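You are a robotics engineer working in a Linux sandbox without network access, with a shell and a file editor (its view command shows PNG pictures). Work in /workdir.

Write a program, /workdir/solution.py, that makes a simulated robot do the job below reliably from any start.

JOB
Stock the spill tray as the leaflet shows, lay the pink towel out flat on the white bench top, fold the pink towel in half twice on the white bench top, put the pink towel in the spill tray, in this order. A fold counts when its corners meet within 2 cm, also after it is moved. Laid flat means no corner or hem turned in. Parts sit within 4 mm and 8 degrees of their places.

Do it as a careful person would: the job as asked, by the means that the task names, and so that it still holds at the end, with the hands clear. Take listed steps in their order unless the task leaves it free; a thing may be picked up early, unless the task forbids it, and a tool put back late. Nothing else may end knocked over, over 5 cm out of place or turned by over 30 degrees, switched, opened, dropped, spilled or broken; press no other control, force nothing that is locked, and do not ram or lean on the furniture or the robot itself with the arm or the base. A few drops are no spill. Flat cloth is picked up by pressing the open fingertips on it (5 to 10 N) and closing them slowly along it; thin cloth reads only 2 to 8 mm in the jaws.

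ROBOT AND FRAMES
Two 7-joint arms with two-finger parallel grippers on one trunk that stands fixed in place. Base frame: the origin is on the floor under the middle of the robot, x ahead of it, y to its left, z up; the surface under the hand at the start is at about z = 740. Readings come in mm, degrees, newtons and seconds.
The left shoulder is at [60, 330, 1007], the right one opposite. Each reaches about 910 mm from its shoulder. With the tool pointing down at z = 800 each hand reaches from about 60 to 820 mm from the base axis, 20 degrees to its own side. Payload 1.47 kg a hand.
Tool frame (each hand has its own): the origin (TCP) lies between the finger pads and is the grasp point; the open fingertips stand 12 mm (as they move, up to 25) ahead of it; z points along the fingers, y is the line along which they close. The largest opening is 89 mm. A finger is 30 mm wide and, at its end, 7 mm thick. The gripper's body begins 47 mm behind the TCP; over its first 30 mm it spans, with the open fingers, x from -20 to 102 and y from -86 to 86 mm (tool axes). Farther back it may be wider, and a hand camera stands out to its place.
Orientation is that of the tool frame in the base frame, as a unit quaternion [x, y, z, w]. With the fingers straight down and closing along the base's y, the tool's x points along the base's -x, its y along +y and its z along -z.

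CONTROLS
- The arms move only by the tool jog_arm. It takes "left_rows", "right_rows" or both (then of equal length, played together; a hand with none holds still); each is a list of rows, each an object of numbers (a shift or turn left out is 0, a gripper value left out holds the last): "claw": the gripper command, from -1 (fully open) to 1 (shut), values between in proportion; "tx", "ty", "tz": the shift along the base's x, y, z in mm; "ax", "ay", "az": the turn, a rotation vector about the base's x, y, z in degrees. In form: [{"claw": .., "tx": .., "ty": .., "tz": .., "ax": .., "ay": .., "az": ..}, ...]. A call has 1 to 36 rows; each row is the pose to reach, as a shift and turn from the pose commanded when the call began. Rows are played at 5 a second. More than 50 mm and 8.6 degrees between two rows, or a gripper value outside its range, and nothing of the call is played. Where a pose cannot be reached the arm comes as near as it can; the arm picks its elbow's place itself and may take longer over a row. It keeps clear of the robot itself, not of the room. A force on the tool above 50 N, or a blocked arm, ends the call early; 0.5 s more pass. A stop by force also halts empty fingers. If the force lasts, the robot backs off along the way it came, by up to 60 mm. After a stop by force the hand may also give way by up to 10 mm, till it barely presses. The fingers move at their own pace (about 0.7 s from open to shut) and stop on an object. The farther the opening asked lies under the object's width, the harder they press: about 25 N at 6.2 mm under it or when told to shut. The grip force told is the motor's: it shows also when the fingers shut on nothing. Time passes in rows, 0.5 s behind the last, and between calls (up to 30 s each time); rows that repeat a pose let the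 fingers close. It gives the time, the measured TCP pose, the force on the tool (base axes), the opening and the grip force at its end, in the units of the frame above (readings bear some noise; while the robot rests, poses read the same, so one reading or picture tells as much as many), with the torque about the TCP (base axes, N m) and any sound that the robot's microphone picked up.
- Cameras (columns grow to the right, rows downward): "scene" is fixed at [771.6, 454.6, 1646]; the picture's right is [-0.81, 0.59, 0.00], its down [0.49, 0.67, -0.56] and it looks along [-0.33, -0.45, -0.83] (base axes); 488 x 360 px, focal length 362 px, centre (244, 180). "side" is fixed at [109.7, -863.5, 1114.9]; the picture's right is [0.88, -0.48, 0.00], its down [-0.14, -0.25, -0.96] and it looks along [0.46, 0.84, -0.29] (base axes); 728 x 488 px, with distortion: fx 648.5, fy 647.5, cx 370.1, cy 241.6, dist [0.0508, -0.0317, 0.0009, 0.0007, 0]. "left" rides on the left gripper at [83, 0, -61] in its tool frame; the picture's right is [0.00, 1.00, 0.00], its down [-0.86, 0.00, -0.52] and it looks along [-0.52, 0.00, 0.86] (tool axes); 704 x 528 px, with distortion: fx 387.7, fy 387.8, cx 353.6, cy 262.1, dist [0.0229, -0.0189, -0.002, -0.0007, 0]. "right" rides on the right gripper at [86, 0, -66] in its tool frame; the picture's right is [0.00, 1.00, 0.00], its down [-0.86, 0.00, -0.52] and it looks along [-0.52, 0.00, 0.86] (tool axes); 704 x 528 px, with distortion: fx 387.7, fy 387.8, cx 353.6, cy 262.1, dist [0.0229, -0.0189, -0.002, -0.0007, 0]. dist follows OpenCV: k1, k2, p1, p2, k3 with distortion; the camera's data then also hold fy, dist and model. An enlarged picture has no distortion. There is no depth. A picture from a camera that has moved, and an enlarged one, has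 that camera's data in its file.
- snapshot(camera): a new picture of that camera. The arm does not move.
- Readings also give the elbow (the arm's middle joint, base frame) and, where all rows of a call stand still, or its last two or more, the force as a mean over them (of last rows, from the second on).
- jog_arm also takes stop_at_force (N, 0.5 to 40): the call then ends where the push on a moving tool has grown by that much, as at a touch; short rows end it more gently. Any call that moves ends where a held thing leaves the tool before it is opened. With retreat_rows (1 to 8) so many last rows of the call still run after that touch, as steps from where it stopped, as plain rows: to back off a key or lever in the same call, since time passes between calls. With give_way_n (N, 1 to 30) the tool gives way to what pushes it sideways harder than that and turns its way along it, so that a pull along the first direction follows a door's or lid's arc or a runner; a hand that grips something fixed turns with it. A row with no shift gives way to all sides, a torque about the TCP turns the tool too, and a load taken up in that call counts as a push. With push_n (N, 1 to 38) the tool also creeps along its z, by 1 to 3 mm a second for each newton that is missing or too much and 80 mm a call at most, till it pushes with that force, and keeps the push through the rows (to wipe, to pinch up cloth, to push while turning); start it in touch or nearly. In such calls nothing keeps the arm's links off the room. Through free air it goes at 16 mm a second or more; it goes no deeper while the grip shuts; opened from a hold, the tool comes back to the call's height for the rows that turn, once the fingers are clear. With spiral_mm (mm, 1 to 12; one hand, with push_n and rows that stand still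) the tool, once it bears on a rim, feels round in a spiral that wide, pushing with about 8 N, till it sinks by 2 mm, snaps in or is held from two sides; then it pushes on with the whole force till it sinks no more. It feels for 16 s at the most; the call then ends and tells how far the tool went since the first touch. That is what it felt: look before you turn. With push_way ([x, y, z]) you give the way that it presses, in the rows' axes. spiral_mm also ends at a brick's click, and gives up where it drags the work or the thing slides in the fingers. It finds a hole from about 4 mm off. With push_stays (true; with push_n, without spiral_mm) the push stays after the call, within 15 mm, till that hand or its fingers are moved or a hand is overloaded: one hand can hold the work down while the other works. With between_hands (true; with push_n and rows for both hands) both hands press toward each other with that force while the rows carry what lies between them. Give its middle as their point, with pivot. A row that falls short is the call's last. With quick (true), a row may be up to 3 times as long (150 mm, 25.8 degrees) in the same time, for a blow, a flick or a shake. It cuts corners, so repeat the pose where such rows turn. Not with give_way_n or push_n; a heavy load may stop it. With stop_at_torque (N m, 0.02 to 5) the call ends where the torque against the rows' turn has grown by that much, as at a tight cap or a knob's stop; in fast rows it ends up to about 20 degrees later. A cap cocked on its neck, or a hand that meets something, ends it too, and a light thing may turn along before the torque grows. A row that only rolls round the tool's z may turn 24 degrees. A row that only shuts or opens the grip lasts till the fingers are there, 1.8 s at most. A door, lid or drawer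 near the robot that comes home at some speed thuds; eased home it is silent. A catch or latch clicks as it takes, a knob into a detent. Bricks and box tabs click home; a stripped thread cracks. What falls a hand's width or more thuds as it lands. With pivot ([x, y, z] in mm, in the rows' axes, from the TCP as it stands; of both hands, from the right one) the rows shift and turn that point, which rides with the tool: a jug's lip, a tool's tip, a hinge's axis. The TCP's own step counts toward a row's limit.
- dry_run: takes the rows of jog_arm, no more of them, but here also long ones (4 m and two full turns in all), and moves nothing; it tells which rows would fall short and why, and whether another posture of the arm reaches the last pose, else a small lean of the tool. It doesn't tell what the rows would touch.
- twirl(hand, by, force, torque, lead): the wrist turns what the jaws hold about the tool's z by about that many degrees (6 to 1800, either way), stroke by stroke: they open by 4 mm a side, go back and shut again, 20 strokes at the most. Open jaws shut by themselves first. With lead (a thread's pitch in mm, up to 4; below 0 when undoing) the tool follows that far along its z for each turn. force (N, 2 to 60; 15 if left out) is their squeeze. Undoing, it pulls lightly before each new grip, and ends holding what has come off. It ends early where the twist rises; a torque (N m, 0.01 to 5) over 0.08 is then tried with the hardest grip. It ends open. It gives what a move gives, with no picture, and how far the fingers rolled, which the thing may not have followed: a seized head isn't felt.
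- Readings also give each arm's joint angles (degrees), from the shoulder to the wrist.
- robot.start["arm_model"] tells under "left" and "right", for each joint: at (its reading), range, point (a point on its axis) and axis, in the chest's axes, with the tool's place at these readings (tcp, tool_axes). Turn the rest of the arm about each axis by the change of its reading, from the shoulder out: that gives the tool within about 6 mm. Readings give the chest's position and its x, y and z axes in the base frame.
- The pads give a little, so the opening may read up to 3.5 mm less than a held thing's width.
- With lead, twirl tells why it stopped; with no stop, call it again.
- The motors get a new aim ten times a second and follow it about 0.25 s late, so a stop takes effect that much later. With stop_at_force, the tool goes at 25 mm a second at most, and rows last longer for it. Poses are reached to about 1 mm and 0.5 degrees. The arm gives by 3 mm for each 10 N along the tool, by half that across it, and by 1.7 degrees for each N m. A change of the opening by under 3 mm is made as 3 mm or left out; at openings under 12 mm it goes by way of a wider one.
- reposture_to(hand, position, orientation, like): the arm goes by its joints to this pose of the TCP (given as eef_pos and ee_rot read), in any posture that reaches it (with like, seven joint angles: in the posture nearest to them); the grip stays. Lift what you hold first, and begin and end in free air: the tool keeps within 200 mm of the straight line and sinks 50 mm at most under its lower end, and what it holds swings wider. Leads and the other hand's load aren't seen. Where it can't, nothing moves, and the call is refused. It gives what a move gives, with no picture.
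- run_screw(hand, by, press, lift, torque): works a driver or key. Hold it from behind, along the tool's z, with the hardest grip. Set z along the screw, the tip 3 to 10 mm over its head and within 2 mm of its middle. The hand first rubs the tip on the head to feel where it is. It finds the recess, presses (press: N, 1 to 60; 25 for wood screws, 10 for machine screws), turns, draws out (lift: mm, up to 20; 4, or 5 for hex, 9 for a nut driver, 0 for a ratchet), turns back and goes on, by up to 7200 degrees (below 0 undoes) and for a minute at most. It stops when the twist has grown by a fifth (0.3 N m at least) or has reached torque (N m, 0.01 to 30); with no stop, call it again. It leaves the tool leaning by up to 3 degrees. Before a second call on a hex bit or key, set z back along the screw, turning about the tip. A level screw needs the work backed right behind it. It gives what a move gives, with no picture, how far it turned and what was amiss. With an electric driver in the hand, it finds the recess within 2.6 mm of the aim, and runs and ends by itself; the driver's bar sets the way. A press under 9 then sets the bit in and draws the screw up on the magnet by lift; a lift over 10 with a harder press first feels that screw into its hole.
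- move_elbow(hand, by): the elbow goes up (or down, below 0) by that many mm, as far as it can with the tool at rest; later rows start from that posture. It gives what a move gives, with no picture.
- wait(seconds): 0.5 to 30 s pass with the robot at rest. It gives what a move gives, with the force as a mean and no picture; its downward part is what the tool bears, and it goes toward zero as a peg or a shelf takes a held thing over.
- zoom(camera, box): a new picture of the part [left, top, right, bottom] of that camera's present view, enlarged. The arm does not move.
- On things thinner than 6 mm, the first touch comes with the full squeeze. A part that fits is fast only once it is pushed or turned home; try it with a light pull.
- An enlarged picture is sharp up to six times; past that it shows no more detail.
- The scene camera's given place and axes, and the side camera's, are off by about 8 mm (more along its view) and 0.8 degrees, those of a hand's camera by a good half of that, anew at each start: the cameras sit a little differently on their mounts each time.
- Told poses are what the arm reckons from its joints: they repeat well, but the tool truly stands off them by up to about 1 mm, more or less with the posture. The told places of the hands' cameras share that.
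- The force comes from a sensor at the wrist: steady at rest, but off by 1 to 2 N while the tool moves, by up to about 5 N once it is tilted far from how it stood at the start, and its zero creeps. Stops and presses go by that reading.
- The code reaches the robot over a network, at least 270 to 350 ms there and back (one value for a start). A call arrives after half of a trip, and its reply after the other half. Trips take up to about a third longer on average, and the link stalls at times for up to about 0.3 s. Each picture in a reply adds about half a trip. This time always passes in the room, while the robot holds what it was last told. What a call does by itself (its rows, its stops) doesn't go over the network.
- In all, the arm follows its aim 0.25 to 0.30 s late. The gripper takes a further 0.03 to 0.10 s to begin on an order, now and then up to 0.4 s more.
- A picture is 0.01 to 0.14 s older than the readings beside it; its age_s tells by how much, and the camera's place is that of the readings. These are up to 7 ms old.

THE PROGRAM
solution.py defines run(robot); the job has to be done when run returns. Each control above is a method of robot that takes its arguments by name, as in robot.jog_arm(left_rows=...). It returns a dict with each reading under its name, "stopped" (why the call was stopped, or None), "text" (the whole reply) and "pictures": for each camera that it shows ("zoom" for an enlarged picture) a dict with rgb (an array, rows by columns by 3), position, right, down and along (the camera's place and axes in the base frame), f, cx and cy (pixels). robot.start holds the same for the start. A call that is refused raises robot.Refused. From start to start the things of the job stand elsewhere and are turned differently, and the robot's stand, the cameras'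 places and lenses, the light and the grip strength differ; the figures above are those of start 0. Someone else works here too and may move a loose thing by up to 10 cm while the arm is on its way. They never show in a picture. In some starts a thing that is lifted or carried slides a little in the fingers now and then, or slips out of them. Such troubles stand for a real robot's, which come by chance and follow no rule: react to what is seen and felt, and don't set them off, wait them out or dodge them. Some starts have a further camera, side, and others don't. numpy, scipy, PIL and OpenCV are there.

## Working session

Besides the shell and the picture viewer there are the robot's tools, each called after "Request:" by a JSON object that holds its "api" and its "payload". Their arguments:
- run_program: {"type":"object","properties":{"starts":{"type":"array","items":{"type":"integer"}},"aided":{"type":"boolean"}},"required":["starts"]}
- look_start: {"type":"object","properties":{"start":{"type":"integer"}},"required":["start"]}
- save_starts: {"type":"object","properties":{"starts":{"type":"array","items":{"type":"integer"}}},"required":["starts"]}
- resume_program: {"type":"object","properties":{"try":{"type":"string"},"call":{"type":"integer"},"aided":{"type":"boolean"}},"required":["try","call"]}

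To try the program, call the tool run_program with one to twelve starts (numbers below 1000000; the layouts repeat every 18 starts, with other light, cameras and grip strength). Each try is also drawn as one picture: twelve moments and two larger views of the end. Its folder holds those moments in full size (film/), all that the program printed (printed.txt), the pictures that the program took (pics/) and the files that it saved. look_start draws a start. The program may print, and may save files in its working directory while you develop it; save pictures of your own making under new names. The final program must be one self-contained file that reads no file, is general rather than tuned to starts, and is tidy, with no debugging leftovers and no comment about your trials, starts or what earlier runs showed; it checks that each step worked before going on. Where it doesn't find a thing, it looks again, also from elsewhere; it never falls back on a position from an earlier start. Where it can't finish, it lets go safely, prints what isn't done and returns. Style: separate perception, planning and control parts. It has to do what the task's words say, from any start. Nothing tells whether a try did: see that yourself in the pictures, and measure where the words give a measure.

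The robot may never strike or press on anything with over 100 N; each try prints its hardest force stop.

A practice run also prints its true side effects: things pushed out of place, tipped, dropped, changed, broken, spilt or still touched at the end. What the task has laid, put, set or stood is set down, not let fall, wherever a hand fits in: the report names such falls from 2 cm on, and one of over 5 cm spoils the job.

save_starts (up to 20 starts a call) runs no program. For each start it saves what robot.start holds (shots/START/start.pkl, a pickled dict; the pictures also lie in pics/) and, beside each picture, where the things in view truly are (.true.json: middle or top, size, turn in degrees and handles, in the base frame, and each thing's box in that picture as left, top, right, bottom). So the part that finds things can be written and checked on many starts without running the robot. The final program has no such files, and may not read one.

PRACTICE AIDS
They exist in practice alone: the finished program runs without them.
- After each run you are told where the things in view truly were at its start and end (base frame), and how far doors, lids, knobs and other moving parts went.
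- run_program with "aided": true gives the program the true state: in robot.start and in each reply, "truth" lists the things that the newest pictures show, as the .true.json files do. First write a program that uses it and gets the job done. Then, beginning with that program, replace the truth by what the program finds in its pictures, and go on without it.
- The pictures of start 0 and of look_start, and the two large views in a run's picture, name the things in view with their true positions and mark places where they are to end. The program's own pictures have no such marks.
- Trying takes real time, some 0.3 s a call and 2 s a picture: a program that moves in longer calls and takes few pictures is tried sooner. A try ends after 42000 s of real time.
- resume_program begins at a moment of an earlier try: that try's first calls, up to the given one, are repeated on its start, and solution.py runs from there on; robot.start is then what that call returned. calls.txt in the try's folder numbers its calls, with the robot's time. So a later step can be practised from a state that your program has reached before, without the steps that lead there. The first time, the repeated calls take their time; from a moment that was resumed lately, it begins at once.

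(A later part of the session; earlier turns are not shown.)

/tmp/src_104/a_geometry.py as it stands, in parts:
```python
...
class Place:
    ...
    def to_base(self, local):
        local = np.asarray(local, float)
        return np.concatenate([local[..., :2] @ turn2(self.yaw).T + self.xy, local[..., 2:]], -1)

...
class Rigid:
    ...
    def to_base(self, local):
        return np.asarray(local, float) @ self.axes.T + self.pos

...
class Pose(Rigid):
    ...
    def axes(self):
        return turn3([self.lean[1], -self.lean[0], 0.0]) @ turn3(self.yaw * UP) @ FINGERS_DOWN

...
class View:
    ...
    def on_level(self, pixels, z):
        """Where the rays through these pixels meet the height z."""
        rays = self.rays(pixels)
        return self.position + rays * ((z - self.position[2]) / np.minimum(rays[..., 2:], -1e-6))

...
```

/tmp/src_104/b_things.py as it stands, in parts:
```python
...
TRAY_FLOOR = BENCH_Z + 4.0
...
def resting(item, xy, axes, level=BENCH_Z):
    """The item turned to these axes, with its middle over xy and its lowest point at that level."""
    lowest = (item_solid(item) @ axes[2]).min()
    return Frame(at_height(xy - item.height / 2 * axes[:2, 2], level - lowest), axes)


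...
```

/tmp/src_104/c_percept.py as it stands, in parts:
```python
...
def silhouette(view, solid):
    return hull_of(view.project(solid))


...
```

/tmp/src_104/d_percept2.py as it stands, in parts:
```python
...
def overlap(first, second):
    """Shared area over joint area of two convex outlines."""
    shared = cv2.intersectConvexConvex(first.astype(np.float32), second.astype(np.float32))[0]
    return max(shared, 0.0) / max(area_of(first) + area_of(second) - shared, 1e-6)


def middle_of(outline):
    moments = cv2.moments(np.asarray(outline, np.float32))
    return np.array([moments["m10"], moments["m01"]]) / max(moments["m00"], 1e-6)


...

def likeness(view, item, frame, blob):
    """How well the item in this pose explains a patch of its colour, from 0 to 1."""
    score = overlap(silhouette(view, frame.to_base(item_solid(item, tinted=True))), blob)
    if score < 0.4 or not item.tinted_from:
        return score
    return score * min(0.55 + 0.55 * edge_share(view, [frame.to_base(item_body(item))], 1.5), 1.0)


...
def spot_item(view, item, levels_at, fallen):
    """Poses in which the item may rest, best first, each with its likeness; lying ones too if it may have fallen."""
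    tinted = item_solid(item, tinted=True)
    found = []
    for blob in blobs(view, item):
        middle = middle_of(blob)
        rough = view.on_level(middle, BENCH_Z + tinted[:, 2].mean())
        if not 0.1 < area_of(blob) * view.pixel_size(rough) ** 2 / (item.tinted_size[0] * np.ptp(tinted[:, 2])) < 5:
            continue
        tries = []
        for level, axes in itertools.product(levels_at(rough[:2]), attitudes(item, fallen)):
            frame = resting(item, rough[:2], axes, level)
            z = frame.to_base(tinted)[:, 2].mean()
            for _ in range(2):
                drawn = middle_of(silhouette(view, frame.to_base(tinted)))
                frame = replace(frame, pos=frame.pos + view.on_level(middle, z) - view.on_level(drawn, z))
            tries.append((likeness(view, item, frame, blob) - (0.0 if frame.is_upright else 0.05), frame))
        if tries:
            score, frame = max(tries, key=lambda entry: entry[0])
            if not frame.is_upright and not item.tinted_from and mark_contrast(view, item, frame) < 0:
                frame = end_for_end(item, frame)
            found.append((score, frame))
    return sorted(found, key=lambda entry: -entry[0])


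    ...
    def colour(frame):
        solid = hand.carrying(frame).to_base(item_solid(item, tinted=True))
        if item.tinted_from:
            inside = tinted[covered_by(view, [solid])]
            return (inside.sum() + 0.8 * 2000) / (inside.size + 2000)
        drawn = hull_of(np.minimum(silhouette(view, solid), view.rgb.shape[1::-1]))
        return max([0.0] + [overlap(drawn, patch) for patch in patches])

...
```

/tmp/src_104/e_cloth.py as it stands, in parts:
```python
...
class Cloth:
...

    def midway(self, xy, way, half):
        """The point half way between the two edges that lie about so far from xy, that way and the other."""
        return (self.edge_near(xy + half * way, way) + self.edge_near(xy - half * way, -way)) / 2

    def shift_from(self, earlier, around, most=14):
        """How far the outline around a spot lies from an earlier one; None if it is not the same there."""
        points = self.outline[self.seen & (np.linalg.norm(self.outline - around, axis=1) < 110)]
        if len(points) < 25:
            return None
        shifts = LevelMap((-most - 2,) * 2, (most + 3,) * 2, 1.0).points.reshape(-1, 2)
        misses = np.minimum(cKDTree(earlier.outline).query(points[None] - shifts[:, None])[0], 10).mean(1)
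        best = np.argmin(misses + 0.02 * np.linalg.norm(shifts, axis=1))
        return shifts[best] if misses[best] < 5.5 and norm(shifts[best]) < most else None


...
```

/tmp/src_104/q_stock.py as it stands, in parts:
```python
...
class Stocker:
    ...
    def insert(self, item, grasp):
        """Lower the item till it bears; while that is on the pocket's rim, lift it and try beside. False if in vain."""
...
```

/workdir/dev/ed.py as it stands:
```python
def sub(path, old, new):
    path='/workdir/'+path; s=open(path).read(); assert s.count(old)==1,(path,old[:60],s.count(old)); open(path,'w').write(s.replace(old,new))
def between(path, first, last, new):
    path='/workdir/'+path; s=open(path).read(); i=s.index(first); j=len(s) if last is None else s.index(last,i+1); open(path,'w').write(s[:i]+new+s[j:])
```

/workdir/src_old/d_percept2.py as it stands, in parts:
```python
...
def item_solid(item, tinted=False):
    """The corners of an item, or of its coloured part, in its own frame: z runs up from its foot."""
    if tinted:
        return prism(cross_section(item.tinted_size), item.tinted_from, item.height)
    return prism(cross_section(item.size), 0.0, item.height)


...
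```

```bash
cd /workdir && cat dev/x_spy.py dev/x_towel.py dev/x_carry.py dev/x_var.py dev/x_loop.py; for f in t1 t2 t3 v1; do echo "--- $f"; cat dev/$f.sh; done
```

```text
import pickle, time, traceback
np.set_printoptions(suppress=True, linewidth=200, precision=1)
class Spy:
    """Development wrapper: keeps the truth and the pictures."""
    def __init__(self, robot):
        self._r=robot; self.start=robot.start; self.Refused=robot.Refused; self.T={}; self.n=0; self.data=[]; self.reading=robot.start; self.rig=None; self.real={}; self.t0=time.time()
        self._note(robot.start)
    def _note(self,r):
        for t in r.get('truth',[]):
            if 'centre' in t: self.T[t['name']]=t
    def __getattr__(self,name):
        def f(**k):
            t0=time.time(); r=getattr(self._r,name)(**k); self.n+=1; self._note(r); self.real[name]=self.real.get(name,0)+time.time()-t0
            if 'left_eef_pos' in r: self.reading=r
            if r.get('stopped'): print('  [%d] stopped: %s'%(self.n,r['stopped'][:90]))
            for c,p in r.get('pictures',{}).items():
                cam=k.get('camera',c)
                self.data.append(dict(tag=str(self.n),cam=cam,pic=p,truth=r.get('truth',[]),white=None if self.rig is None else self.rig.whites.get(cam),mount=None if self.rig is None or cam not in HANDS else self.rig.mounts[cam].copy(),reading={a:b for a,b in self.reading.items() if a not in('pictures','truth','text')}))
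            return r
        return f
    def dump(self): print('REAL',round(time.time()-self.t0),{k:round(v) for k,v in self.real.items()},len(self.data),'pics'); pickle.dump(self.data,open('data.pkl','wb'))
    def err(self,name,place,period=360):
        t=self.T.get(name)
        return None if t is None or place is None else '%s %.1f z%d tilt%d'%((place.xy-t['centre'][:2]).round(1),wrap(place.yaw-t['yaw'],period),t['foot_top_z'][0],t['tilt'])
    def ferr(self,item,f):
        t=self.T.get(item.name)
        return None if t is None or f is None else '%s %.1f %s | z%d tilt%d'%((item_middle(item,f)-t['centre']).round(1),0 if item.is_round else wrap(f.yaw-t['yaw'],90),'up' if f.is_upright else 'LYING %d'%f.yaw,t['foot_top_z'][0],t['tilt'])
def trace(spy,obj,name,show=lambda r,*a,**k:r):
    f=getattr(obj,name) if not isinstance(obj,dict) else obj[name]
    def g(*a,**k):
        r=f(*a,**k); print('  [%d t%d] %s'%(spy.n,spy.reading['time'],name),show(r,*a,**k)); return r
    if isinstance(obj,dict): obj[name]=g
    else: setattr(obj,name,g)
def trace_stock(spy,w,st):
    def inh(it):
        t=spy.T.get(it.name); return t and ((w.rig.pose('right').to_local(t['centre'])-[0,0,it.grip_height-it.height/2]).round(1),t['tilt'])
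    trace(spy,st,'measure',lambda r,h,it:(h,it.name[:8],spy.ferr(it,r)))
    trace(spy,st,'search',lambda r,it:spy.ferr(it,w.world.loose.get(it)))
    trace(spy,st,'take',lambda r,it,g,fp:(g.hand,r is not None,'lean',round(norm(g.pose.lean)),fp))
    trace(spy,st,'relay',lambda r,it,g:spy.ferr(it,w.world.loose.get(it)))
    trace(spy,st,'as_held',lambda r,it,g:((r.held.pos-g.held.pos).round(1),'true',inh(it)))
    trace(spy,st,'insert',lambda r,it,g:(r,(w.rig.pose('right').pos-pocket_pose(w.world,it).pos).round(1)))
    trace(spy,st.seat.__func__.__globals__,'refine_tray',lambda r,*a:spy.err('spill tray',r))
    trace(spy,st.seat.__func__.__globals__,'fit_tray',lambda r,*a,**k:round(float(r[2]),2))
    trace(spy,st,'make_room')
    f=w.rig.follow
    def follow(paths,*a,**k):
        r=f(paths,*a,**k)
        if r==FELL_SHORT: print('  [%d] FELL SHORT'%spy.n,{h:(w.rig.pose(h).pos.round(),p[-1].pos.round(),round(p[-1].yaw),w.rig.reading[h+'_joint angles']) for h,p in paths.items()},[b for a,b in w.rig.reading.items() if 'reach' in a])
        return r
    w.rig.follow=follow
def do_stock(spy,w):
    st=Stocker(w); trace_stock(spy,w,st)
    w.survey()
    print('mounts',{h:w.rig.mounts[h].round(2).tolist() for h in HANDS},'tray',spy.err('spill tray',w.world.tray),'leaf',spy.err('leaflet',w.world.leaflet),w.world.front_x,w.rig.reading['time'])
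    for it,p in w.world.loose.items(): print('  ',it.name,spy.ferr(it,p))
    for it in KIT:
        st.stock(it); print('STOCKED',it.name,spy.ferr(it,w.world.pocket(it)),w.rig.reading['time'],spy.n)
    print('STATE',[[*map(float,p.xy.round(1)),round(float(p.yaw),1)] for p in (w.world.tray,w.world.leaflet)]+[w.world.front_x,[w.rig.mounts[h].round(2).tolist() for h in HANDS],[[round(float(x),3) for x in w.rig.whites[h]] for h in HANDS]])
def corners(spy): return np.array(spy.T['pink towel']['own_corners']) if 'pink towel' in spy.T else np.zeros((4,3))
def tinfo(spy):
    t=spy.T.get('pink towel')
    if not t: return ''
    c=corners(spy); d=np.linalg.norm(c[:,None,:2]-c[None,:,:2],axis=2)
    return 'open %.2f top %d z%s d01,12,23,30,02,13 %s'%(t['lies_open'],t['top_z'],(c[:,2]-743).astype(int).tolist(),[int(d[a,b]) for a,b in((0,1),(1,2),(2,3),(3,0),(0,2),(1,3))])
def rel(spy,way):
    """folded once: top corner minus bottom corner (out, along +y), near -y first; twice: L2..L4 minus L1 (out, toward the loose edge)"""
    c=corners(spy); A=np.array([way,across(way)]).T
    if np.ptp(c[:,:2]@A,axis=0).max()<120:
        order=ORDER or list(np.argsort(c[:,2])); c=c[order]; A[:,1]*=np.sign((c[:,:2].mean(0)-spy.T['pink towel']['centre'][:2])@A[:,1])
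        d=np.linalg.norm(c[:,None,:2]-c[None,:,:2],axis=2).max()
        return ' REL %s z%s max %d'%(((c[1:,:2]-c[0,:2])@A).round().astype(int).tolist(),(c[:,2]-c[0,2]).astype(int).tolist(),d)
    A[:,1]*=np.sign(A[1,1]); i=np.argsort(c[:,1]); r=[sorted(i[k:k+2],key=lambda j:BOTTOM.index(j) if BOTTOM else c[j,2]) for k in(0,2)]
    ORDER[:]=[r[1][0],r[1][1],r[0][1],r[0][0]]
    return ' REL %s'%np.array([(c[b,:2]-c[a,:2])@A for a,b in r]).round().astype(int).tolist()
ORDER=[]; BOTTOM=[]
def which(spy,xy):
    d=np.linalg.norm(corners(spy)[:,:2]-xy[:2],axis=1); return '%d@%d'%(d.argmin(),d.min())
def trace_towel(spy,w,f):
    H=f.hands; G=f.finish.__func__.__globals__
    inwell=lambda r:outside_by(w.world.well,r.middle)[0]<0
    def obs(r,folds=0,*a):
        c=r.corners(); sides=np.linalg.norm(np.roll(c,-1,0)-c,axis=1)
        return 'f%d cover %.2f mid %s ang %d sides %s mis %s dbt %s | %s'%(folds,r.cover,r.middle.astype(int),wrap(bearing(c[1]-c[0])-90,180),sides.round().astype(int),np.array(r.misfit(TOWEL_SHAPES[folds][0])).round().astype(int),np.sort([t.doubt for t in r.tips()])[:4].max(initial=0).round(1),tinfo(spy)[:18 if folds else 999]+(rel(spy,-f.fold_faces)+(' well %.0f %s'%(outside_by(w.world.well,r.outline).max(),(w.world.tray.to_local(r.middle)-WELL_CENTRE).round()) if inwell(r) else '') if folds else ''))
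    trace(spy,H,'observe',obs)
    g=H.pinch
    def pinch(poses,pn):
        tags={h:which(spy,p.pos) for h,p in poses.items()}
        try: g(poses,pn)
        except Mishap: print('  [%d] take FAILED'%spy.n,tags,{h:w.rig.pose(h).pos.round() for h in poses}); raise
        print('  [%d] take'%spy.n,tags,{h[0]:w.rig.opening(h) for h in poses})
    H.pinch=pinch
    p0=w.rig.press
    def press(hands,*a):
        r=p0(hands,*a)
        if min(w.rig.opening(h) for h in hands)<3 or len(hands)==1: print('  [%d] press'%spy.n,{h[0]:(w.rig.opening(h),w.rig.pose(h).pos[2],w.rig.force(h)[2]) for h in hands})
        return r
    w.rig.press=press
    trace(spy,H,'stretch',lambda r,room,hold,span:('span',round(r),'side',hold.side))
    pl=w.rig.play
    def play(paths,ops,**k):
        pl(paths,ops,**k)
        if ops[-1]==0: print('  [%d] scoop'%spy.n,{h[0]:(w.rig.opening(h),round(w.rig.force(h)[2],1)) for h in paths})
    w.rig.play=play
    def local(sps):
        out={}
        for h,sp in sps.items():
            c=corners(spy); c=c[np.argsort(np.linalg.norm(c[:,:2]-sp.pos[:2],axis=1))[:2 if f.folds==0 else 4]]
            if f.folds: c=corners(spy)[ORDER]
            else: c=c[np.argsort(c[:,2])]
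            out[h[0]]=np.c_[(c[:,:2]-sp.pos[:2])@np.array([sp.way,across(sp.way)]).T,c[:,2]-743].round().astype(int).tolist()
        return str(out if f.folds==0 else out.get('r','left only')).replace(' ','')
    spy.local=local
    trace(spy,H,'follow_edge',lambda r,cloth,sps,*a:({h[0]:r[h].round().tolist() for h in r},local({h:sps[h].shifted(r[h]) for h in r})))
    def cb(r,e):
        c=corners(spy); BOTTOM[:]=list(np.argsort(c[:,2])); t=c[BOTTOM[:2]]; t=t[np.argsort(-t[:,1])]
        return str((r[1],(r[0].middle-e.middle)[:2].round().tolist(),round(r[0].way-90),'seen-true',[(r[0].spot(h)-x)[:2].round().tolist() for h,x in zip(HANDS,t)])).replace('.0','')
    trace(spy,H,'lower_edge',cb)
    sd=H.smooth_down
    def smooth(hands,*a,**k):
        P={h:w.rig.pose(h).pos for h in hands}; c=corners(spy); I={h:min(BOTTOM[2:] if f.folds==0 and BOTTOM else range(4),key=lambda i:norm(c[i]-P[h])) for h in hands}; ops=[w.rig.opening(h) for h in hands]; sd(hands,*a,**k); c2=corners(spy)
        print('  [%d] smooth'%spy.n,ops,str({h[0]:[(x[I[h]]-P[h]).round().astype(int).tolist() for x in(c,c2)] for h in hands}).replace(' ',''))
    H.smooth_down=smooth
    lg=H.let_go
    def let_go(sps,steps):
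        print('  [%d] before release'%spy.n,local(sps),w.rig.force('right').round()); lg(sps,steps); print('  [%d] after release'%spy.n,local(sps))
    H.let_go=let_go
    spy.hang=None
    trace(spy,f,'shake_out',lambda r,*a:''); trace(spy,f,'recover',lambda r,*a:'')
    c0=H.carry
    def carry(paths,*a):
        try: c0(paths,*a)
        except Mishap: print('  [%d] carry LOST'%spy.n,{h[0]:(w.rig.opening(h),w.rig.pose(h).pos.round(),p[-1].pos.round()) for h,p in paths.items()}); raise
        if spy.hang is not None and len(paths)==1:
            p=w.rig.pose('right'); sp=spy.hang; spy.hang=None; way=turn2(p.yaw-sp.yaw)@sp.way; c=corners(spy)[ORDER]-p.to_base([0,0,25])
            print('  [%d] hanging'%spy.n,str(np.c_[c[:,:2]@np.array([way,across(way)]).T,c[:,2]].round().astype(int).tolist()).replace(' ',''),'lean',(p.lean@np.array([way,across(way)]).T).round())
    H.carry=carry
def do_towel(spy,w,more=lambda *a:0):
    f=Folder(w); trace_towel(spy,w,f); G=f.finish.__func__.__globals__; G['MOST_GOES']=15
    more(spy,w,f); p0=f.put_in_tray
    def put(*a):
        r=p0(*a)
        if r: f.spread=lambda *a:1/0
        return r
    f.put_in_tray=put
    f.finish(); print('DONE',spy.n,tinfo(spy))
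def snap(rig,point,half=110,cams=('side','scene')):
    for cam in cams:
        if cam not in FIXED:
            try: FIXED[cam]=View(rig.robot._r.snapshot(camera=cam)['pictures'][cam],np.ones(3))
            except Exception: FIXED[cam]=None
        v=FIXED[cam]
        if v is None: continue
        px=v.project(np.array(point,float)); r=half/v.pixel_size(point); h,w_=v.rgb.shape[:2]
        box=[max(px[0]-r*1.3,0),max(px[1]-r,0),min(px[0]+r*1.3,w_),min(px[1]+r,h)]
        if box[2]-box[0]>10 and box[3]-box[1]>10: rig.call('zoom',camera=cam,box=[int(b) for b in box]); return
FIXED={}
def closeup(w,hand,point,outward,elev,dist=230,half=55):
    rig=w.rig; point=np.array(point,float)
    eye=point+dist*at_height(outward*np.cos(np.radians(elev)),np.sin(np.radians(elev)))
    lean=max(90-elev-35,0); p=Pose(eye,wound(hand,eye,bearing(-outward)),-lean*outward); p=replace(p,pos=eye-p.axes@CAMERA_IN_TOOL)
    if not can_take(hand,p) or not Room(w.world).fits({hand:[p]},89): print('  cannot view',hand,elev,p.pos.round(),round(p.yaw)); return
    w.park(OTHER[hand])
    if abs(rig.pose(hand).yaw-p.yaw)>100 or rig.is_at(hand,parking(hand)): w.swing_over(hand,p)
    rig.move(hand,p,opening=89); v=rig.look(hand); px=v.project(point); r=max(half/v.pixel_size(point),44)
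    rig.call('zoom',camera=hand,box=[int(b) for b in (px[0]-r*4/3,px[1]-r,px[0]+r*4/3,px[1]+r)])
def watch(spy,w,f,on=True):
    rig=w.rig; H=f.hands; G=f.finish.__func__.__globals__
    trace(spy,H,'follow_end',lambda r,*a:(r,corners(spy).round().tolist()))
    l0=H.let_go
    def let_go(sp,*a):
        p=np.mean([s.pos for s in sp.values()],0)-at_height(50*list(sp.values())[0].way,-30)
        if on and f.folds: rig.look('right'); print('   held',corners(spy).round().tolist(),[s.pos.round().tolist() for s in sp.values()])
        l0(sp,*a)
        if on and f.folds: snap(rig,p,130)
    H.let_go=let_go
    c0=H.carry
    def carry(*a):
        try: c0(*a)
        except Mishap: print([l for l in rig.reading['text'].splitlines() if 'reach' in l or 'joint ang' in l or 'ft_force' in l]); raise
    H.carry=carry
def steps(f,n,folds=0,faces=None):
    f.folds=folds; f.fold_faces=None if faces is None else np.array(faces,float)
    for _ in range(n):
        cloth=f.hands.observe(f.folds); print('   has_folds',f.folds,cloth.has_folds(f.folds))
        if not {0:f.fold_once,1:f.fold_again,2:f.put_in_tray}[f.folds](Room(f.world),cloth): print('NO PLAN'); return
    f.hands.observe(f.folds)
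def pinches(spy,w,f,variants):
    rig=w.rig; H=f.hands; G=f.finish.__func__.__globals__
    for take,push in variants:
        room=Room(w.world); room.fits=lambda *a,**k:True
        cloth=H.observe(1); starts,goals=second_fold(room,cloth)
        P={h:s.pose(*take) for h,s in starts.items()}
        H.approach(P); op=take[3]
        rig.follow({h:[p.shifted(20*UP),p] for h,p in P.items()},100,openings=dict.fromkeys(P,op))
        rig.press(P,[op]*6+list(np.arange(op-4,11.9,-4))+[0.]*4,push); rig.grip(dict.fromkeys(P,0.))
        print('VAR',take,push,[(rig.opening(h),(rig.pose(h).pos-P[h].pos).round(1)) for h in P])
        rig.follow({h:[rig.pose(h).shifted(45*UP)] for h in P},60)
        rig.look('right'); rig.look('left'); print('   ',[rig.opening(h) for h in P],corners(spy).round().tolist(),rig.pose('right').pos)
        rig.follow({h:[rig.pose(h).shifted([0,-4,-38])] for h in P},60); H.release(P,50)
def hang(spy,rig):
    c=corners(spy)[ORDER]; p=rig.pose('right'); tip=p.to_base([0,0,25.])
    d=np.linalg.norm(c-tip,axis=1); return 'HANG dist %s drop %s'%((d[1:]-d[0]).round(),(c[0,2]-c[1:,2]).round())
def bench_moves(spy,w,f,n,prep=lambda k:None):
    """pick the folded towel up and lay it on the same spot"""
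    rig=w.rig; H=f.hands; G=f.finish.__func__.__globals__
    for k in range(n):
        prep(k); cloth=H.observe(2); start=into_tray(Room(w.world),cloth,f.fold_faces)[0]
        start=H.scoop(cloth,start); rig.look('right'); print('   clamped',rel(spy,-f.fold_faces),corners(spy)[ORDER[0]])
        H.carry({'right':[leaning_out('right',p) for p in start.poses(G['LIFT'])]},100)
        snap(rig,rig.pose('right').pos-100*UP,130); print('  ',hang(spy,rig))
        H.carry({'right':[leaning_out('right',p) for p in start.poses(((-230,215,0,10),(-230,172,0,10),(-160,160,0,10),(-105,135,3,10))+G['LAY'][4:])]},70)
        H.let_go({'right':start})
def folds(f):
    f.folds=0
    for step in (f.fold_once,f.fold_again): step(Room(f.world),f.hands.observe(f.folds))
def set_scoop(G,lean,depth,end=None,op=62,up=None):
    up=5.3+(lean-38)*0.09 if up is None else up; end=depth if end is None else end
    G['SCOOP']=((15,60,lean,op),(15,up,lean,op),(-depth,up,lean,op))
    G['CLAMP']=tuple((-np.interp(o,[10,38],[end,depth]),up+.5,lean,o) for o in np.arange(op-4.0,9,-4))
def set_lay(G,lean):
    d=(10-lean)*0.25
    G['LAY']=((-255,225,0,SHUT),(-255,182,0,SHUT),(-205,165,min(lean,0),SHUT),(-165,132,lean,SHUT),(-120,98,lean,SHUT),(-70,60,lean,SHUT),(-38-d,32+d/2,lean,SHUT),(-24-d,22+d/2,lean,SHUT))
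    lg=G.setdefault('LG0',G['letting_go'])
    def letting(steps):
        a,u,l,_=steps[-1]
        if l>=10: return lg(steps)
        return tuple((a+w+m*d,u+h,l+m*(10-l)*0.8,SHUT+w) for w,h,m in((8,0,0),(16,0,0),(24,1,0),(31,4,.25),(36,8,.5),(36,10,.75),(36,12,1)))
    G['letting_go']=letting
def roof(spy,w,f,op=86,push=15,shut=0,along=False,back=0,side=0,lift=70,rpush=6,pics=False,wipe=(20,45),back_wipe=0):
    """pinch the packet from above, lift it, set it down again"""
    H=f.hands; rig=w.rig; c=H.observe(2); ORDER[:]=ORDER or list(np.argsort(corners(spy)[:,2]))
    k=c.side_facing(f.fold_faces); way=unit(k[0]+k[1]-k[2]-k[3]); mid=k.mean(0)-back*way-side*across(way)
    sp=Spine(at_height(mid,740),way,0); show=lambda t:print('  ',t,spy.local({'right':sp}),rig.opening('right'),rig.pose('right').pos[2])
    yaw=min((wound('right',mid,bearing(way)+t+90*along) for t in(0,180)),key=lambda y:abs(y-middle_yaw('right',mid)))
    p=Pose(at_height(mid,740+24+fingertip_lead(op)+8),yaw); H.approach({'right':p}); rig.move('right',p,opening=op,speed=100); show('over')
    rig.press(['right'],[op]*8+list(np.arange(op-4,max(shut,20),-4))+[shut]*4,push); rig.grip({'right':shut}); show('shut')
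    if pics: snap(rig,at_height(mid,770),110,('scene',))
    q=rig.pose('right'); rig.move('right',q.shifted(lift*UP),speed=50); show('lifted')
    if pics: snap(rig,at_height(mid,730+lift),110,('scene',))
    v=wipe[0]*way+wipe[1]*across(way); b=back_wipe*unit(v)
    rig.move('right',q.shifted(at_height(-v,70)),speed=80); rig.move('right',q.shifted(at_height(-v,56)),q.shifted(at_height(b,22)),q.shifted(8*UP),speed=40); show('down')
    rig.press(['right'],[shut]*3+list(np.linspace(rig.opening('right')+6,op,14)),rpush); H.leave(['right']); show('left')
    if pics: snap(rig,at_height(mid,770),110,('scene',))
    c=H.observe(2); rig.look_closely('left',at_height(c.middle,750),115)
def lay(spy,w,f,steps,along=False,off=(0,6),op=86,push=14,rpush=6,rop=86,drift=(0,0),pics=(),tray=True,stages=(),rows=14,lean=0):
    """pinch the packet from above (off: toward fold 2, toward fold 1), take it to the well, set it down by steps (same axes, up)"""
    H=f.hands; rig=w.rig; c=H.observe(2); ORDER[:]=ORDER or list(np.argsort(corners(spy)[:,2]))
    k=c.side_facing(f.fold_faces); way=unit(k[0]+k[1]-k[2]-k[3]); mid=k.mean(0); T=w.world.tray
    z0=744 if outside_by(w.world.well,mid)[0]<0 else 740
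    yaw=min((wound('right',mid,bearing(way)+t+90*along) for t in(0,180)),key=lambda y:abs(y-middle_yaw('right',mid)))
    p=Pose(at_height(mid+off[0]*way+off[1]*across(way),z0+24+fingertip_lead(op)+8),yaw,-lean*way); H.approach({'right':p}); rig.move('right',p,opening=op,speed=100)
    rig.press(['right'],[op]*8+list(np.arange(op-4,20,-4))+[0]*4,push); rig.grip({'right':0})
    if 'shut' in pics: rig.look_closely('right',rig.pose('right').to_base([30,0,15]),70)
    q=rig.pose('right'); rig.move('right',q.shifted(70*UP),speed=50)
    well=T.to_base(WELL_CENTRE) if tray else mid
    opts=[(heading(T.yaw+e),wound('right',well,yaw+T.yaw+e-bearing(way))) for e in(0,180)]
    on,gy=min(opts,key=lambda o:abs(o[1]-middle_yaw('right',well))) if tray else (way,yaw)
    g=Pose(at_height(well+off[1]*across(on),778+4*tray),gy); sp=Spine(at_height(well,740+4*tray),on,0)
    def show(t):
        if t in pics: rig.look_closely('right',rig.pose('right').to_base([30,0,15]),70)
        print('  ',t,spy.local({'right':sp}),rig.opening('right'),round(rig.pose('right').pos[2]),round(rig.force('right')[2],1))
    P=[replace(g.shifted(at_height(s[0]*on+s[1]*across(on),s[2])),lean=(s[3] if len(s)>3 else 0)*(on if along else across(on))) for s in steps]
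    rig.move('right',*([x.at_z(1050) for x in swinging(q,P[0])] if z0==740 and tray else []),P[0],speed=100); rig.look('right'); show(0)
    cuts=[1,*stages,len(P)]
    for a,b in zip(cuts,cuts[1:]): rig.move('right',*P[a:b],speed=40); show(b-1)
    D=drift[0]*on+drift[1]*across(on); o0=rig.opening('right'); ops=list(np.linspace(o0+6,rop,rows))
    if rpush: rig.press(['right'],[0]*3+ops,rpush,{'right':D})
    else: rig.play({'right':[rig.pose('right').shifted((o-o0)*D) for o in ops]},ops)
    show('open'); H.leave(['right'])
    f.fold_faces=on; w.world.towel=rectangle((100,100),well); c=H.observe(2); rig.look_closely('right' if c.middle[1]<-110 else 'left',at_height(c.middle,750),130)
def intray(spy,w,f,end=180):
    f.fold_faces=heading(w.world.tray.yaw+end); w.world.towel=w.world.well; c=f.hands.observe(2); ORDER[:]=ORDER or list(np.argsort(corners(spy)[:,2])); return c
def rub(spy,w,f,at,moves,op=0,along=False,z=36):
    """press at a spot of the well (packet axes) and drag: moves = (push, ahead, aside)"""
    rig=w.rig; on=f.fold_faces; well=w.world.tray.to_base(WELL_CENTRE); sp=Spine(at_height(well,744),on,0); xy=well+at[0]*on+at[1]*across(on)
    yaw=min((wound('right',xy,bearing(on)+t+90*along) for t in(0,180)),key=lambda y:abs(y-middle_yaw('right',xy)))
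    p=Pose(at_height(xy,744+z+fingertip_lead(op)),yaw); rig.move('right',p.shifted(50*UP),p,opening=op,speed=150)
    for push,a,b in moves:
        rig.press(['right'],[op]*8,push); v=a*on+b*across(on)
        rig.call('jog_arm',push_n=push,right_rows=[dict(tx=float(v[0]*s),ty=float(v[1]*s)) for s in np.linspace(0,1,9)[1:]])
        print('   rub',push,a,b,spy.local({'right':sp}),round(rig.pose('right').pos[2]-744-fingertip_lead(op)),rig.force('right').round(1))
    rig.move('right',rig.pose('right').shifted(50*UP),speed=60); print('   up',spy.local({'right':sp}))
HOOK=((-100,0,150),(-100,0,105),(-55,0,88),(-10,0,58),(25,0,30),(38,0,15))
def hook(spy,w,f,steps=HOOK,**k):
    lay(spy,w,f,steps,**{**dict(along=True,off=(56,0),op=76,lean=5,rpush=0,drift=(0.5,0),rop=76),**k})
SECONDS=6500
BASE={k:globals()[k] for k in('LONG_SPAN','HALVING_PINCH','LAY_HALF','BRING_BACK','SMOOTHING')}
def vary(G,rng):
    p=rng.choice(['A','B']); s=int(rng.integers(2))
    G.update(BASE if p=='B' else dict(LONG_SPAN=339.,HALVING_PINCH=TIP_PINCH,LAY_HALF=((170,90),(145,104)),BRING_BACK=((142,104),(120,110),(86,92),(54,64),(31,38),(16,18),(10,3)),SMOOTHING=(.4,.4)))
    set_scoop(G,52,*((10,4),(14,7))[s],op=66)
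    return dict(p=str(p),s=s)
def record(spy,w,f,cloth,kind,elevs):
    for xy in f.loose_corners(cloth):
        way=-f.fold_faces; out=unit(way+across(way)*np.sign((xy-cloth.middle)@across(way))); p=at_height(xy-8*out,742+5*f.folds)
        for el in elevs:
            pl=peering(Room(w.world),p,out,el)
            if pl is None: print('  cannot peer',el); continue
            hand,pose=pl; w.park(OTHER[hand])
            if norm(w.rig.pose(hand).pos-pose.pos)>150: w.swing_over(hand,pose)
            w.rig.move(hand,pose,opening=89); v=w.rig.look_closely(hand,p,55)
            if v is None: print('  out of view',el)
            else: spy.data[-1].update(kind=kind,el=el,xy=xy,out=out,way=way,order=list(ORDER),outline=cloth.outline,cycle=PAR['n'])
PAR={'n':0}
def cycle(spy,w,f,vary,seconds):
    H=f.hands; G=f.finish.__func__.__globals__; rng=np.random.default_rng(int(abs(w.world.tray.xy[0])*1000))
    while time.time()-spy.t0<seconds:
        cloth=H.observe(f.folds or 0)
        if f.folds: f.notes=[(c,SURE) for c in f.loose_corners(cloth)]
        was=f.folds
        if was==1 and cloth.is_doubled and PAR['n']==1: record(spy,w,f,cloth,'strip',(76,))
        if f.folds is None or not cloth.has_folds(f.folds): f.folds=0 if cloth.has_folds(0) else None
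        if was and not f.folds: print('  REJECTED',was)
        if f.folds==2:
            w.world.tray=w.find_tray(); intray=outside_by(w.world.well,cloth.middle)[0]<0
            record(spy,w,f,cloth,'tray' if intray else 'bench',(84,70,40) if intray else (76,40))
            if intray: f.folds=None
        if f.folds==0 and H.misses==0: PAR['n']+=1; print('PAR',PAR['n'],vary(G,rng))
        room=Room(w.world)
        try:
            step={0:f.fold_once,1:f.fold_again,2:f.put_in_tray}.get(f.folds)
            if step is None or not step(room,cloth):
                if step: print('  NO PLAN',f.folds)
                f.folds=None; f.spread(room,cloth)
        except (Mishap,spy.Refused) as e: print('  MISHAP',e,traceback.extract_tb(e.__traceback__)[-1].name); f.recover(room)
        except (KeyError,IndexError,ValueError): traceback.print_exc(file=__import__('sys').stdout); f.recover(room)
def run(robot):
    import sys; sys.stdout=open('log.txt','w',buffering=1)
    spy=Spy(robot); w=Worker(spy); spy.rig=w.rig
    try:
        do_stock(spy,w); print('TOWEL from',spy.n); spy.data=[]; f=Folder(w); trace_towel(spy,w,f); cycle(spy,w,f,vary,SECONDS)
    except Exception: traceback.print_exc(file=sys.stdout)
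    spy.dump()
--- t1
#!/bin/bash
cd /workdir; dev/res.sh 048_start10 "f.folds=2; f.fold_faces=heading(-90.); G=f.finish.__func__.__globals__; H=f.hands; w.world.towel=rectangle((140,190),(440,190))
$1
c=H.observe(2); ORDER[:]=list(np.argsort(corners(spy)[:,2])); f.put_in_tray(Room(w.world),c); c=H.observe(2)
$2" >/dev/null
--- t2
#!/bin/bash
cd /workdir; dev/res.sh 048_start10 "f.folds=1; f.fold_faces=heading(0.); G=f.finish.__func__.__globals__; H=f.hands; w.world.towel=rectangle((140,370),(450,215))
$1
c=H.observe(1); f.fold_again(Room(w.world),c); c=H.observe(2)
$2" >/dev/null
--- t3
#!/bin/bash
cd /workdir; dev/res.sh ${2:-048_start10} "f.folds=2; f.fold_faces=heading(-90.); G=f.finish.__func__.__globals__; H=f.hands; w.world.towel=rectangle((140,190),(440,190))
$1" >/dev/null
--- v1
#!/bin/bash
cd /workdir; dev/res.sh 048_start10 "f.folds=0; G=f.finish.__func__.__globals__; H=f.hands
$1
f.fold_once(Room(w.world),H.observe(0)); c=H.observe(1)
$2" >/dev/null
```

```bash
cd /workdir && cat src/b_things.py; sed -n 1,125p src/c_percept.py; cat /tmp/g.py; cat dev/common.py; cat dev/res.sh; cat dev/lasts.sh
```

```text
# ======================================================================================
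# The things of the job
# ======================================================================================

@dataclass(frozen=True)
class Tint:
    hue: float
    spread: float
    least_saturation: float


YELLOW = Tint(46, 9, 0.42)
PINK = Tint(345, 13, 0.19)


@dataclass(frozen=True)
class Item:
    """A part of the kit: a cylinder (one size) or a box (two), and its pocket along the tray's rack.

    Its mark tells its top end: a height, and the HSV channel that is lower there than at the mirrored height.
    """
    name: str
    tint: Tint
    size: tuple
    height: float
    pocket_x: float
    grip_height: float
    mark: tuple
    tinted_size: tuple
    tinted_from: float = 0.0

    @property
    def is_round(self):
        return len(self.size) == 1

    @property
    def radius(self):
        return self.size[0] / 2 if self.is_round else norm(self.size) / 2


def cross_section(size, centre=(0.0, 0.0)):
    return circle(size[0], centre) if len(size) == 1 else rectangle(size, centre)


# In the order of the leaflet's steps.
KIT = (
    Item("disinfectant bottle", Tint(3, 8, 0.45), (40,), 112, -96.0, 70, (104, 2), (24,), 96),
    Item("absorbent shaker", Tint(127, 27, 0.22), (48,), 90, -41.0, 64, (83, 2), (48.6,)),
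    Item("glove pack", Tint(275, 28, 0.22), (28, 46), 85, 8.5, 62, (64, 1), (28, 46)),
    Item("waste bag roll", Tint(23, 9, 0.42), (32,), 95, 51.0, 66, (66, 1), (32,)),
    Item("wipe pack", Tint(220, 14, 0.33), (36, 36), 75, 97.0, 58, (55, 1), (36, 36)),
)

NECK = 12.0

TOWEL_LONG, TOWEL_SHORT, TOWEL_LAYER = 376.0, 276.0, 6.0

TRAY_SIZE = (250.0, 270.0)
TRAY_TOP = BENCH_Z + 32.0
TRAY_FLOOR = BENCH_Z + 4.0
POCKET_Y = 98.5
POCKET_PLAY = 3.0
WELL_CENTRE = (0.0, -34.5)
WELL_SIZE = (240.0, 191.0)


def pocket_outline(item):
    return cross_section([side + POCKET_PLAY for side in item.size], (item.pocket_x, POCKET_Y))


LEAFLET_FOOT = (420.0, 193.0)
LEAFLET_BOARD = 300.0
LEAFLET_SLOPE = 62.0
LEAFLET_PICTURES = [(along, up) for along in (-152.0, -51.0, 50.0, 151.0) for up in (55.0, 186.0)]


def on_leaflet(spots):
    """Points of the leaflet's board, given along it and up it, in the leaflet's own frame."""
    spots = np.asarray(spots, float)
    run, rise = heading(LEAFLET_SLOPE)
    return np.stack([spots[:, 0], spots[:, 1] * run - LEAFLET_FOOT[1] / 2, BENCH_Z + spots[:, 1] * rise], -1)


def leaflet_solid():
    board = on_leaflet(rectangle((LEAFLET_FOOT[0], LEAFLET_BOARD), (0, LEAFLET_BOARD / 2)))
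    return np.vstack([board, at_height(rectangle(LEAFLET_FOOT), BENCH_Z)])


def prism(outline, low, high):
    return np.vstack([at_height(outline, low), at_height(outline, high)])


def item_body(item):
    """The corners of an item below its neck, in its own frame."""
    return prism(cross_section(item.size), 0.0, item.tinted_from - NECK if item.tinted_from else item.height)


def item_solid(item, tinted=False):
    """The corners of an item, or of its coloured part, in its own frame."""
    coloured = prism(cross_section(item.tinted_size), item.tinted_from, item.height)
    return coloured if tinted or not item.tinted_from else np.vstack([item_body(item), coloured])


def item_middle(item, frame):
    return frame.to_base(item.height / 2 * UP)


def resting(item, xy, axes, level=BENCH_Z):
    """The item turned to these axes, with its middle over xy and its lowest point at that level."""
    lowest = (item_solid(item) @ axes[2]).min()
    return Frame(at_height(xy - item.height / 2 * axes[:2, 2], level - lowest), axes)


def tray_solid(tray, grow=0.0):
    return tray.to_base(prism(rectangle(np.add(TRAY_SIZE, 2 * grow)), BENCH_Z, TRAY_TOP))


def tray_parts(tray):
    """The tray's rack and walls as convex solids."""
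    width, depth = TRAY_SIZE
    rack = depth / 2 - WELL_CENTRE[1] - WELL_SIZE[1] / 2
    sides = [rectangle((width, rack), (0, (depth - rack) / 2)), rectangle((width, 5), (0, 2.5 - depth / 2)),
             rectangle((5, depth), (width / 2 - 2.5, 0)), rectangle((5, depth), (2.5 - width / 2, 0))]
    return [tray.to_base(prism(side, BENCH_Z, TRAY_TOP)) for side in sides]


def fingertip_lead(opening):
    """How far the fingertips stand ahead of the TCP; they advance as the fingers close."""
    return float(np.interp(opening, [0, 20, 40, 60, 75, 89], [25, 24.7, 23, 19.8, 16.3, 12]))


def finger_solids(opening):
    """The pads and knuckles of both fingers, as convex solids in the tool frame."""
    half, lead = opening / 2, fingertip_lead(opening)
    parts = [((-15, 15), (half, half + 7), (lead - 62, lead)), ((-8, 8), (half + 7, half + 15), (lead - 62, lead - 7)),
             ((-17, 17), (half + 3, half + 36), (-80, lead - 43)), ((-17, 17), (0, 86), (-85, -62))]
    return [np.array(list(itertools.product(*part)), float) * [1, side, 1] for part in parts for side in (-1, 1)]


# ======================================================================================
# Perception: colours and edges
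# ======================================================================================

def white_of(rgb):
    """A camera's colour cast, from a picture that shows much of the white bench."""
    some = np.asarray(rgb, np.float32)[::4, ::4].reshape(-1, 3)
    some = some[some.max(1) <= max(250, np.median(some.max(1)))]
    whites = some[some.min(1) >= np.percentile(some.min(1), 70)]
    return np.median(whites / whites.mean(1, keepdims=True), 0)


def colours(view):
    """The picture without its colour cast, as smoothed RGB and HSV arrays."""
    if not hasattr(view, "balanced"):
        view.balanced = cv2.GaussianBlur(view.rgb / view.white, (0, 0), 0.8)
        view.hsv = cv2.cvtColor(view.balanced / 255, cv2.COLOR_RGB2HSV)
    return view.balanced, view.hsv


def tint_mask(view, tint):
    hue, saturation, value = cv2.split(colours(view)[1])
    return (np.abs(wrap(hue - tint.hue)) < tint.spread) & (saturation > tint.least_saturation) & (value > 0.14)


def tint_strength(view, tint):
    """How much of this hue each pixel holds; 0 for all greys."""
    weights = np.cos(np.radians(tint.hue - np.array([0.0, 120.0, 240.0]))) * 2 / 3
    return colours(view)[0] @ weights.astype(np.float32)


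def brightness(view):
    return colours(view)[0] @ np.array([0.45, 0.45, 0.1], np.float32)


def hull_of(points):
    return cv2.convexHull(np.asarray(points, np.float32))[:, 0].astype(float)


def area_of(outline):
    return float(cv2.contourArea(np.asarray(outline, np.float32)))


def silhouette(view, solid):
    return hull_of(view.project(solid))


def covered_by(view, solids, grow=0):
    """The pixels that these convex solids cover."""
    mask = np.zeros(view.rgb.shape[:2], np.uint8)
    for solid in solids:
        if ((solid - view.position) @ view.axes[:, 2]).min() > 0:
            cv2.fillConvexPoly(mask, np.round(silhouette(view, solid)).astype(np.int32), 1)
    return cv2.dilate(mask, np.ones((2 * grow + 1,) * 2)) > 0


def finger_mask(view):
    """The pixels that a hand's own fingers cover."""
    if not hasattr(view, "fingers"):
        solids = [] if view.hand_pose is None else map(view.hand_pose.to_base, finger_solids(view.opening))
        view.fingers = covered_by(view, solids, 5)
    return view.fingers


def along_outline(outline, spacing):
    """Evenly spaced points on a closed outline, with the way that it runs at each."""
    points, ways = [], []
    for first, second in zip(outline, np.roll(outline, -1, 0)):
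        count = max(int(norm(second - first) / spacing), 1)
        points.append(first + np.outer((np.arange(count) + 0.5) / count, second - first))
        ways.append(np.tile(unit(second - first), (count, 1)))
    return np.concatenate(points), np.concatenate(ways)


def find_edges(image, pixels, normals, reach, least_step):
    """How far along each normal the nearest strong edge lies, and whether there is one.

    In an image of one channel an edge is a fall; in a colour image it is any change.
    """
    steps = np.arange(-reach - 1.0, reach + 1.01, 0.5)
    profile = sample(image, pixels[:, None] + steps[None, :, None] * normals[:, None])
    fall = profile[:, :-4] - profile[:, 4:]
    if fall.ndim == 3:
        fall = np.linalg.norm(fall, axis=2)
    best = np.argmax(fall * (1 - 0.3 * (steps[2:-2] / reach) ** 2), 1)
    inner = np.clip(best, 1, fall.shape[1] - 2)
    before, peak, after = (fall[np.arange(len(fall)), inner + k] for k in (-1, 0, 1))
    fine = np.clip((before - after) / np.minimum(2 * (before - 2 * peak + after), -1e-6), -1, 1)
    return steps[2:-2][inner] + 0.5 * fine, (best == inner) & (peak > least_step)


def clear_pixels(view, pixels, margin, hidden=False):
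    rows, columns = view.rgb.shape[:2]
    at = np.clip(np.round(pixels).astype(int), 0, [columns - 1, rows - 1])
    return view.shows(pixels, margin) & ~(finger_mask(view) | hidden)[at[:, 1], at[:, 0]]


class LevelMap:
    """A grid of square cells on a level plane, for seeing pictures from straight above."""

    def __init__(self, low, high, cell):
        self.low, self.cell = np.array(low, float), cell
        xs, ys = (np.arange(low[k], high[k], cell) for k in (0, 1))
        self.points = np.stack(np.meshgrid(xs, ys), -1)

    def to_xy(self, cells):
        return self.low + np.asarray(cells, float) * self.cell

    def to_cells(self, xy):
        return (np.asarray(xy, float)[..., :2] - self.low) / self.cell

    def resample(self, view, image, z):
        return sample(image.astype(np.float32), view.project(at_height(self.points, z)))

    def visible(self, view, z):
        return self.resample(view, ~finger_mask(view), z) > 0.99

    def fill(self, outline):
        mask = np.zeros(self.points.shape[:2], np.uint8)
        cv2.fillPoly(mask, [np.round(self.to_cells(outline) * 16).astype(np.int32)], 1, shift=4)
        return mask > 0


# ======================================================================================
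exec(open('/workdir/dev/common.py').read())
D={e['tag']:e for e in pickle.load(open('/workdir/runs/101_start65/data.pkl','rb'))}
T=tdict(D['181']['truth']); t=T['spill tray']; tray=Place(np.array(t['centre'][:2]),t['yaw'])
W=World(tray,Place(np.array([768.,-202]),-90),218.)
print(tray.to_local(T['glove pack']['centre']))
ims=[]
for k in('146','163','179','181'):
    e=D[k]; r=e['reading']; v=View(e['pic'],e['white'],e['mount'],Pose.from_axes(r['right_eef_pos'],Rotation.from_quat(r['right_ee_rot']).as_matrix(),0),r['right_opening'])
    print(k,[(round(s,2),f.is_upright,(item_middle(KIT[2],f)-T['glove pack']['centre']).round(),f.is_upright and round(fit_top(v,KIT[2],f)[1],2)) for s,f in spot_item(v,KIT[2],W.levels_at,True)[:3]]); ims.append(v.rgb)
save(mont(ims,4,0.6))
import sys,glob,pickle,json
sys.path.insert(0,'/workdir/dev')
from montage import mont
for f in sorted(glob.glob('/workdir/src/*.py')): exec(compile(open(f).read(),f,'exec'))
def tdict(tr):
    return {t['name']+('T' if 'top' in t else ''):t for t in tr}
def start_truth(s):
    T={}
    for f in glob.glob(f'/workdir/shots/{s}/pics/*.true.json'): T.update(tdict(json.load(open(f))['things']))
    return T
def start(s): return pickle.load(open(f'/workdir/shots/{s}/start.pkl','rb'))
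def save(im,name='a'): cv2.imwrite(f'/workdir/view/{name}.png',np.ascontiguousarray(im[...,::-1]) if im.ndim==3 else im)
def poly(im,px,col,closed=True,k=1):
    cv2.polylines(im,[np.round(((np.asarray(px)+.5)*k-.5)*16).astype(np.int32)],closed,col,1,cv2.LINE_AA,4)
def loadpic(path):
    p=json.load(open(path[:-4]+'.json')); p['rgb']=cv2.imread(path)[...,::-1].copy(); return p
#!/bin/bash
# res.sh run "python lines to run with spy,w,rig,f"  -> builds a program that resumes with that run's known state
cd /workdir
{ echo "STATE=$(grep -h '^STATE' runs/$1/log.txt | head -1 | cut -c7-)"
cat <<'PY'
def run(robot):
    import sys; sys.stdout=open('log.txt','w',buffering=1)
    spy=Spy(robot); w=Worker(spy); spy.rig=rig=w.rig; print('STATE',STATE)
    w.world=World(Place(np.array(STATE[0][:2]),STATE[0][2]),Place(np.array(STATE[1][:2]),STATE[1][2]),STATE[2],None,{},list(KIT))
    rig.mounts.update({'left':np.array(STATE[3][0]),'right':np.array(STATE[3][1])})
    rig.whites.update({h:np.float32(x) for h,x in zip(HANDS,STATE[4])} if len(STATE)>4 else {})
    w.world.towel=rectangle((200,300),(STATE[2]+200,100))
    f=Folder(w); trace_towel(spy,w,f)
    try:
PY
echo "${2:-f.finish()}" | sed 's/^/        /'
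cat <<'PY'
        print('DONE',spy.n,tinfo(spy))
    except Exception: traceback.print_exc(file=sys.stdout)
    spy.dump()
PY
} > dev/x_res.py
dev/build.sh dev/x_spy.py dev/x_towel.py dev/x_carry.py dev/x_res.py
#!/bin/bash
cd /workdir; for r in $(ls runs | tail -$1); do echo $r; grep -v '^  File\|^    [a-z]\|^Traceb\|^STATE\|\^\^\|~~\|^REAL\|^DONE\|observe f0' runs/$r/log.txt | sed 's/cover.*sides//; s/dbt.*top/top/; s/np.float64//g' | cut -c1-200; done
```

```bash
cd /workdir && cat > /tmp/e.py <<'EOF'
import sys; sys.path.insert(0,'/workdir/dev')
from ed import *
p='/workdir/src/d_percept2.py'
sub(p,'''def likeness(view, item, frame, blob):
    """How well the item in this pose explains a patch of its colour, from 0 to 1."""
    score = overlap(silhouette(view, frame.to_base(item_solid(item, tinted=True))), blob)
    if score < 0.4 or not item.tinted_from:
        return score
''','''def coloured_parts(item, axes, level):
    """What may show an item's colour. Where it stands in the well, the yellow light may leave only its top."""
    tinted = item_solid(item, tinted=True)
    return [tinted, tinted[tinted[:, 2] == item.height]] if level == TRAY_FLOOR and axes[2, 2] > 0.9 else [tinted]


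def likeness(view, item, frame, part, blob):
    """How well this part of the item in this pose explains a patch of its colour, from 0 to 1."""
    score = overlap(silhouette(view, frame.to_base(part)), blob)
    if score < 0.4 or part[:, 2].min() == 0:
        return score
''')
sub(p,'''            frame = resting(item, rough[:2], axes, level)
            z = frame.to_base(tinted)[:, 2].mean()
            for _ in range(2):
                drawn = middle_of(silhouette(view, frame.to_base(tinted)))
                frame = replace(frame, pos=frame.pos + view.on_level(middle, z) - view.on_level(drawn, z))
            tries.append((likeness(view, item, frame, blob) - (0.0 if frame.is_upright else 0.05), frame))
''','''            for part in coloured_parts(item, axes, level):
                frame = resting(item, rough[:2], axes, level)
                z = frame.to_base(part)[:, 2].mean()
                for _ in range(2):
                    drawn = middle_of(silhouette(view, frame.to_base(part)))
                    frame = replace(frame, pos=frame.pos + view.on_level(middle, z) - view.on_level(drawn, z))
                tries.append((likeness(view, item, frame, part, blob) - (0.0 if frame.is_upright else 0.05), frame))
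''')
between('/workdir/src/e_cloth.py','    def midway(self','    def shift_from','')
EOF
python3 /tmp/e.py; grep -n "likeness(\|midway" src/*.py; grep -n "def levels_at" -A12 src/h_plan.py; python3 /tmp/g.py
```

```text
src/d_percept2.py:85:def likeness(view, item, frame, blob):
src/d_percept2.py:139:            tries.append((likeness(view, item, frame, blob) - (0.0 if frame.is_upright else 0.05), frame))
src/e_cloth.py:97:    def midway(self, xy, way, half):
44:    def levels_at(self, xy):
45-        """The heights at which a thing about here could rest; none if it is off the bench or out of reach."""
46-        if (xy[0] < self.front_x - 25 or min(norm(xy - SHOULDER[hand][:2]) for hand in HANDS) > 880
47-                or outside_by(rectangle(LEAFLET_FOOT), self.leaflet.to_local(xy))[0] < -15):
48-            return []
49-        on_tray = self.tray.to_local(xy)
50-        if outside_by(rectangle(TRAY_SIZE), on_tray)[0] < 0:
51-            return [TRAY_FLOOR] + [TRAY_TOP] * int(on_tray[1] > 35)
52-        if self.towel is not None and outside_by(self.towel, xy)[0] < -15:
53-            return [BENCH_Z, BENCH_Z + 20, BENCH_Z + 40]
54-        return [BENCH_Z]
55-
56-
[ -4.98861609 -20.42336186 786.        ]
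146 [(0.54, np.True_, array([-10.,  -1.,   0.]), 1.0)]
163 [(0.52, np.False_, array([  3.,  55., -19.]), np.False_)]
179 [(0.76, np.True_, array([ 2., -5.,  0.]), 0.67)]
181 [(0.5, np.True_, array([-13.,  -5.,   0.]), 0.22)]Traceback (most recent call last):
  File "/tmp/e.py", line 4, in <module>
    sub(p,'''def likeness(view, item, frame, blob):
    ~~~^^^^^^^^^^^^^^^^^^^^^^^^^^^^^^^^^^^^^^^^^^^^
        """How well the item in this pose explains a patch of its colour, from 0 to 1."""
        ^^^^^^^^^^^^^^^^^^^^^^^^^^^^^^^^^^^^^^^^^^^^^^^^^^^^^^^^^^^^^^^^^^^^^^^^^^^^^^^^^
    ...<13 lines>...
            return score
            ^^^^^^^^^^^^
    ''')
    ^^^^
  File "/workdir/dev/ed.py", line 2, in sub
    path='/workdir/'+path; s=open(path).read(); assert s.count(old)==1,(path,old[:60],s.count(old)); open(path,'w').write(s.replace(old,new))
                             ~~~~^^^^^^
FileNotFoundError: [Errno 2] No such file or directory: '/workdir//workdir/src/d_percept2.py'
```

```bash
cd /workdir && dev/t1.sh "" "" && echo built
```

```text
built
```

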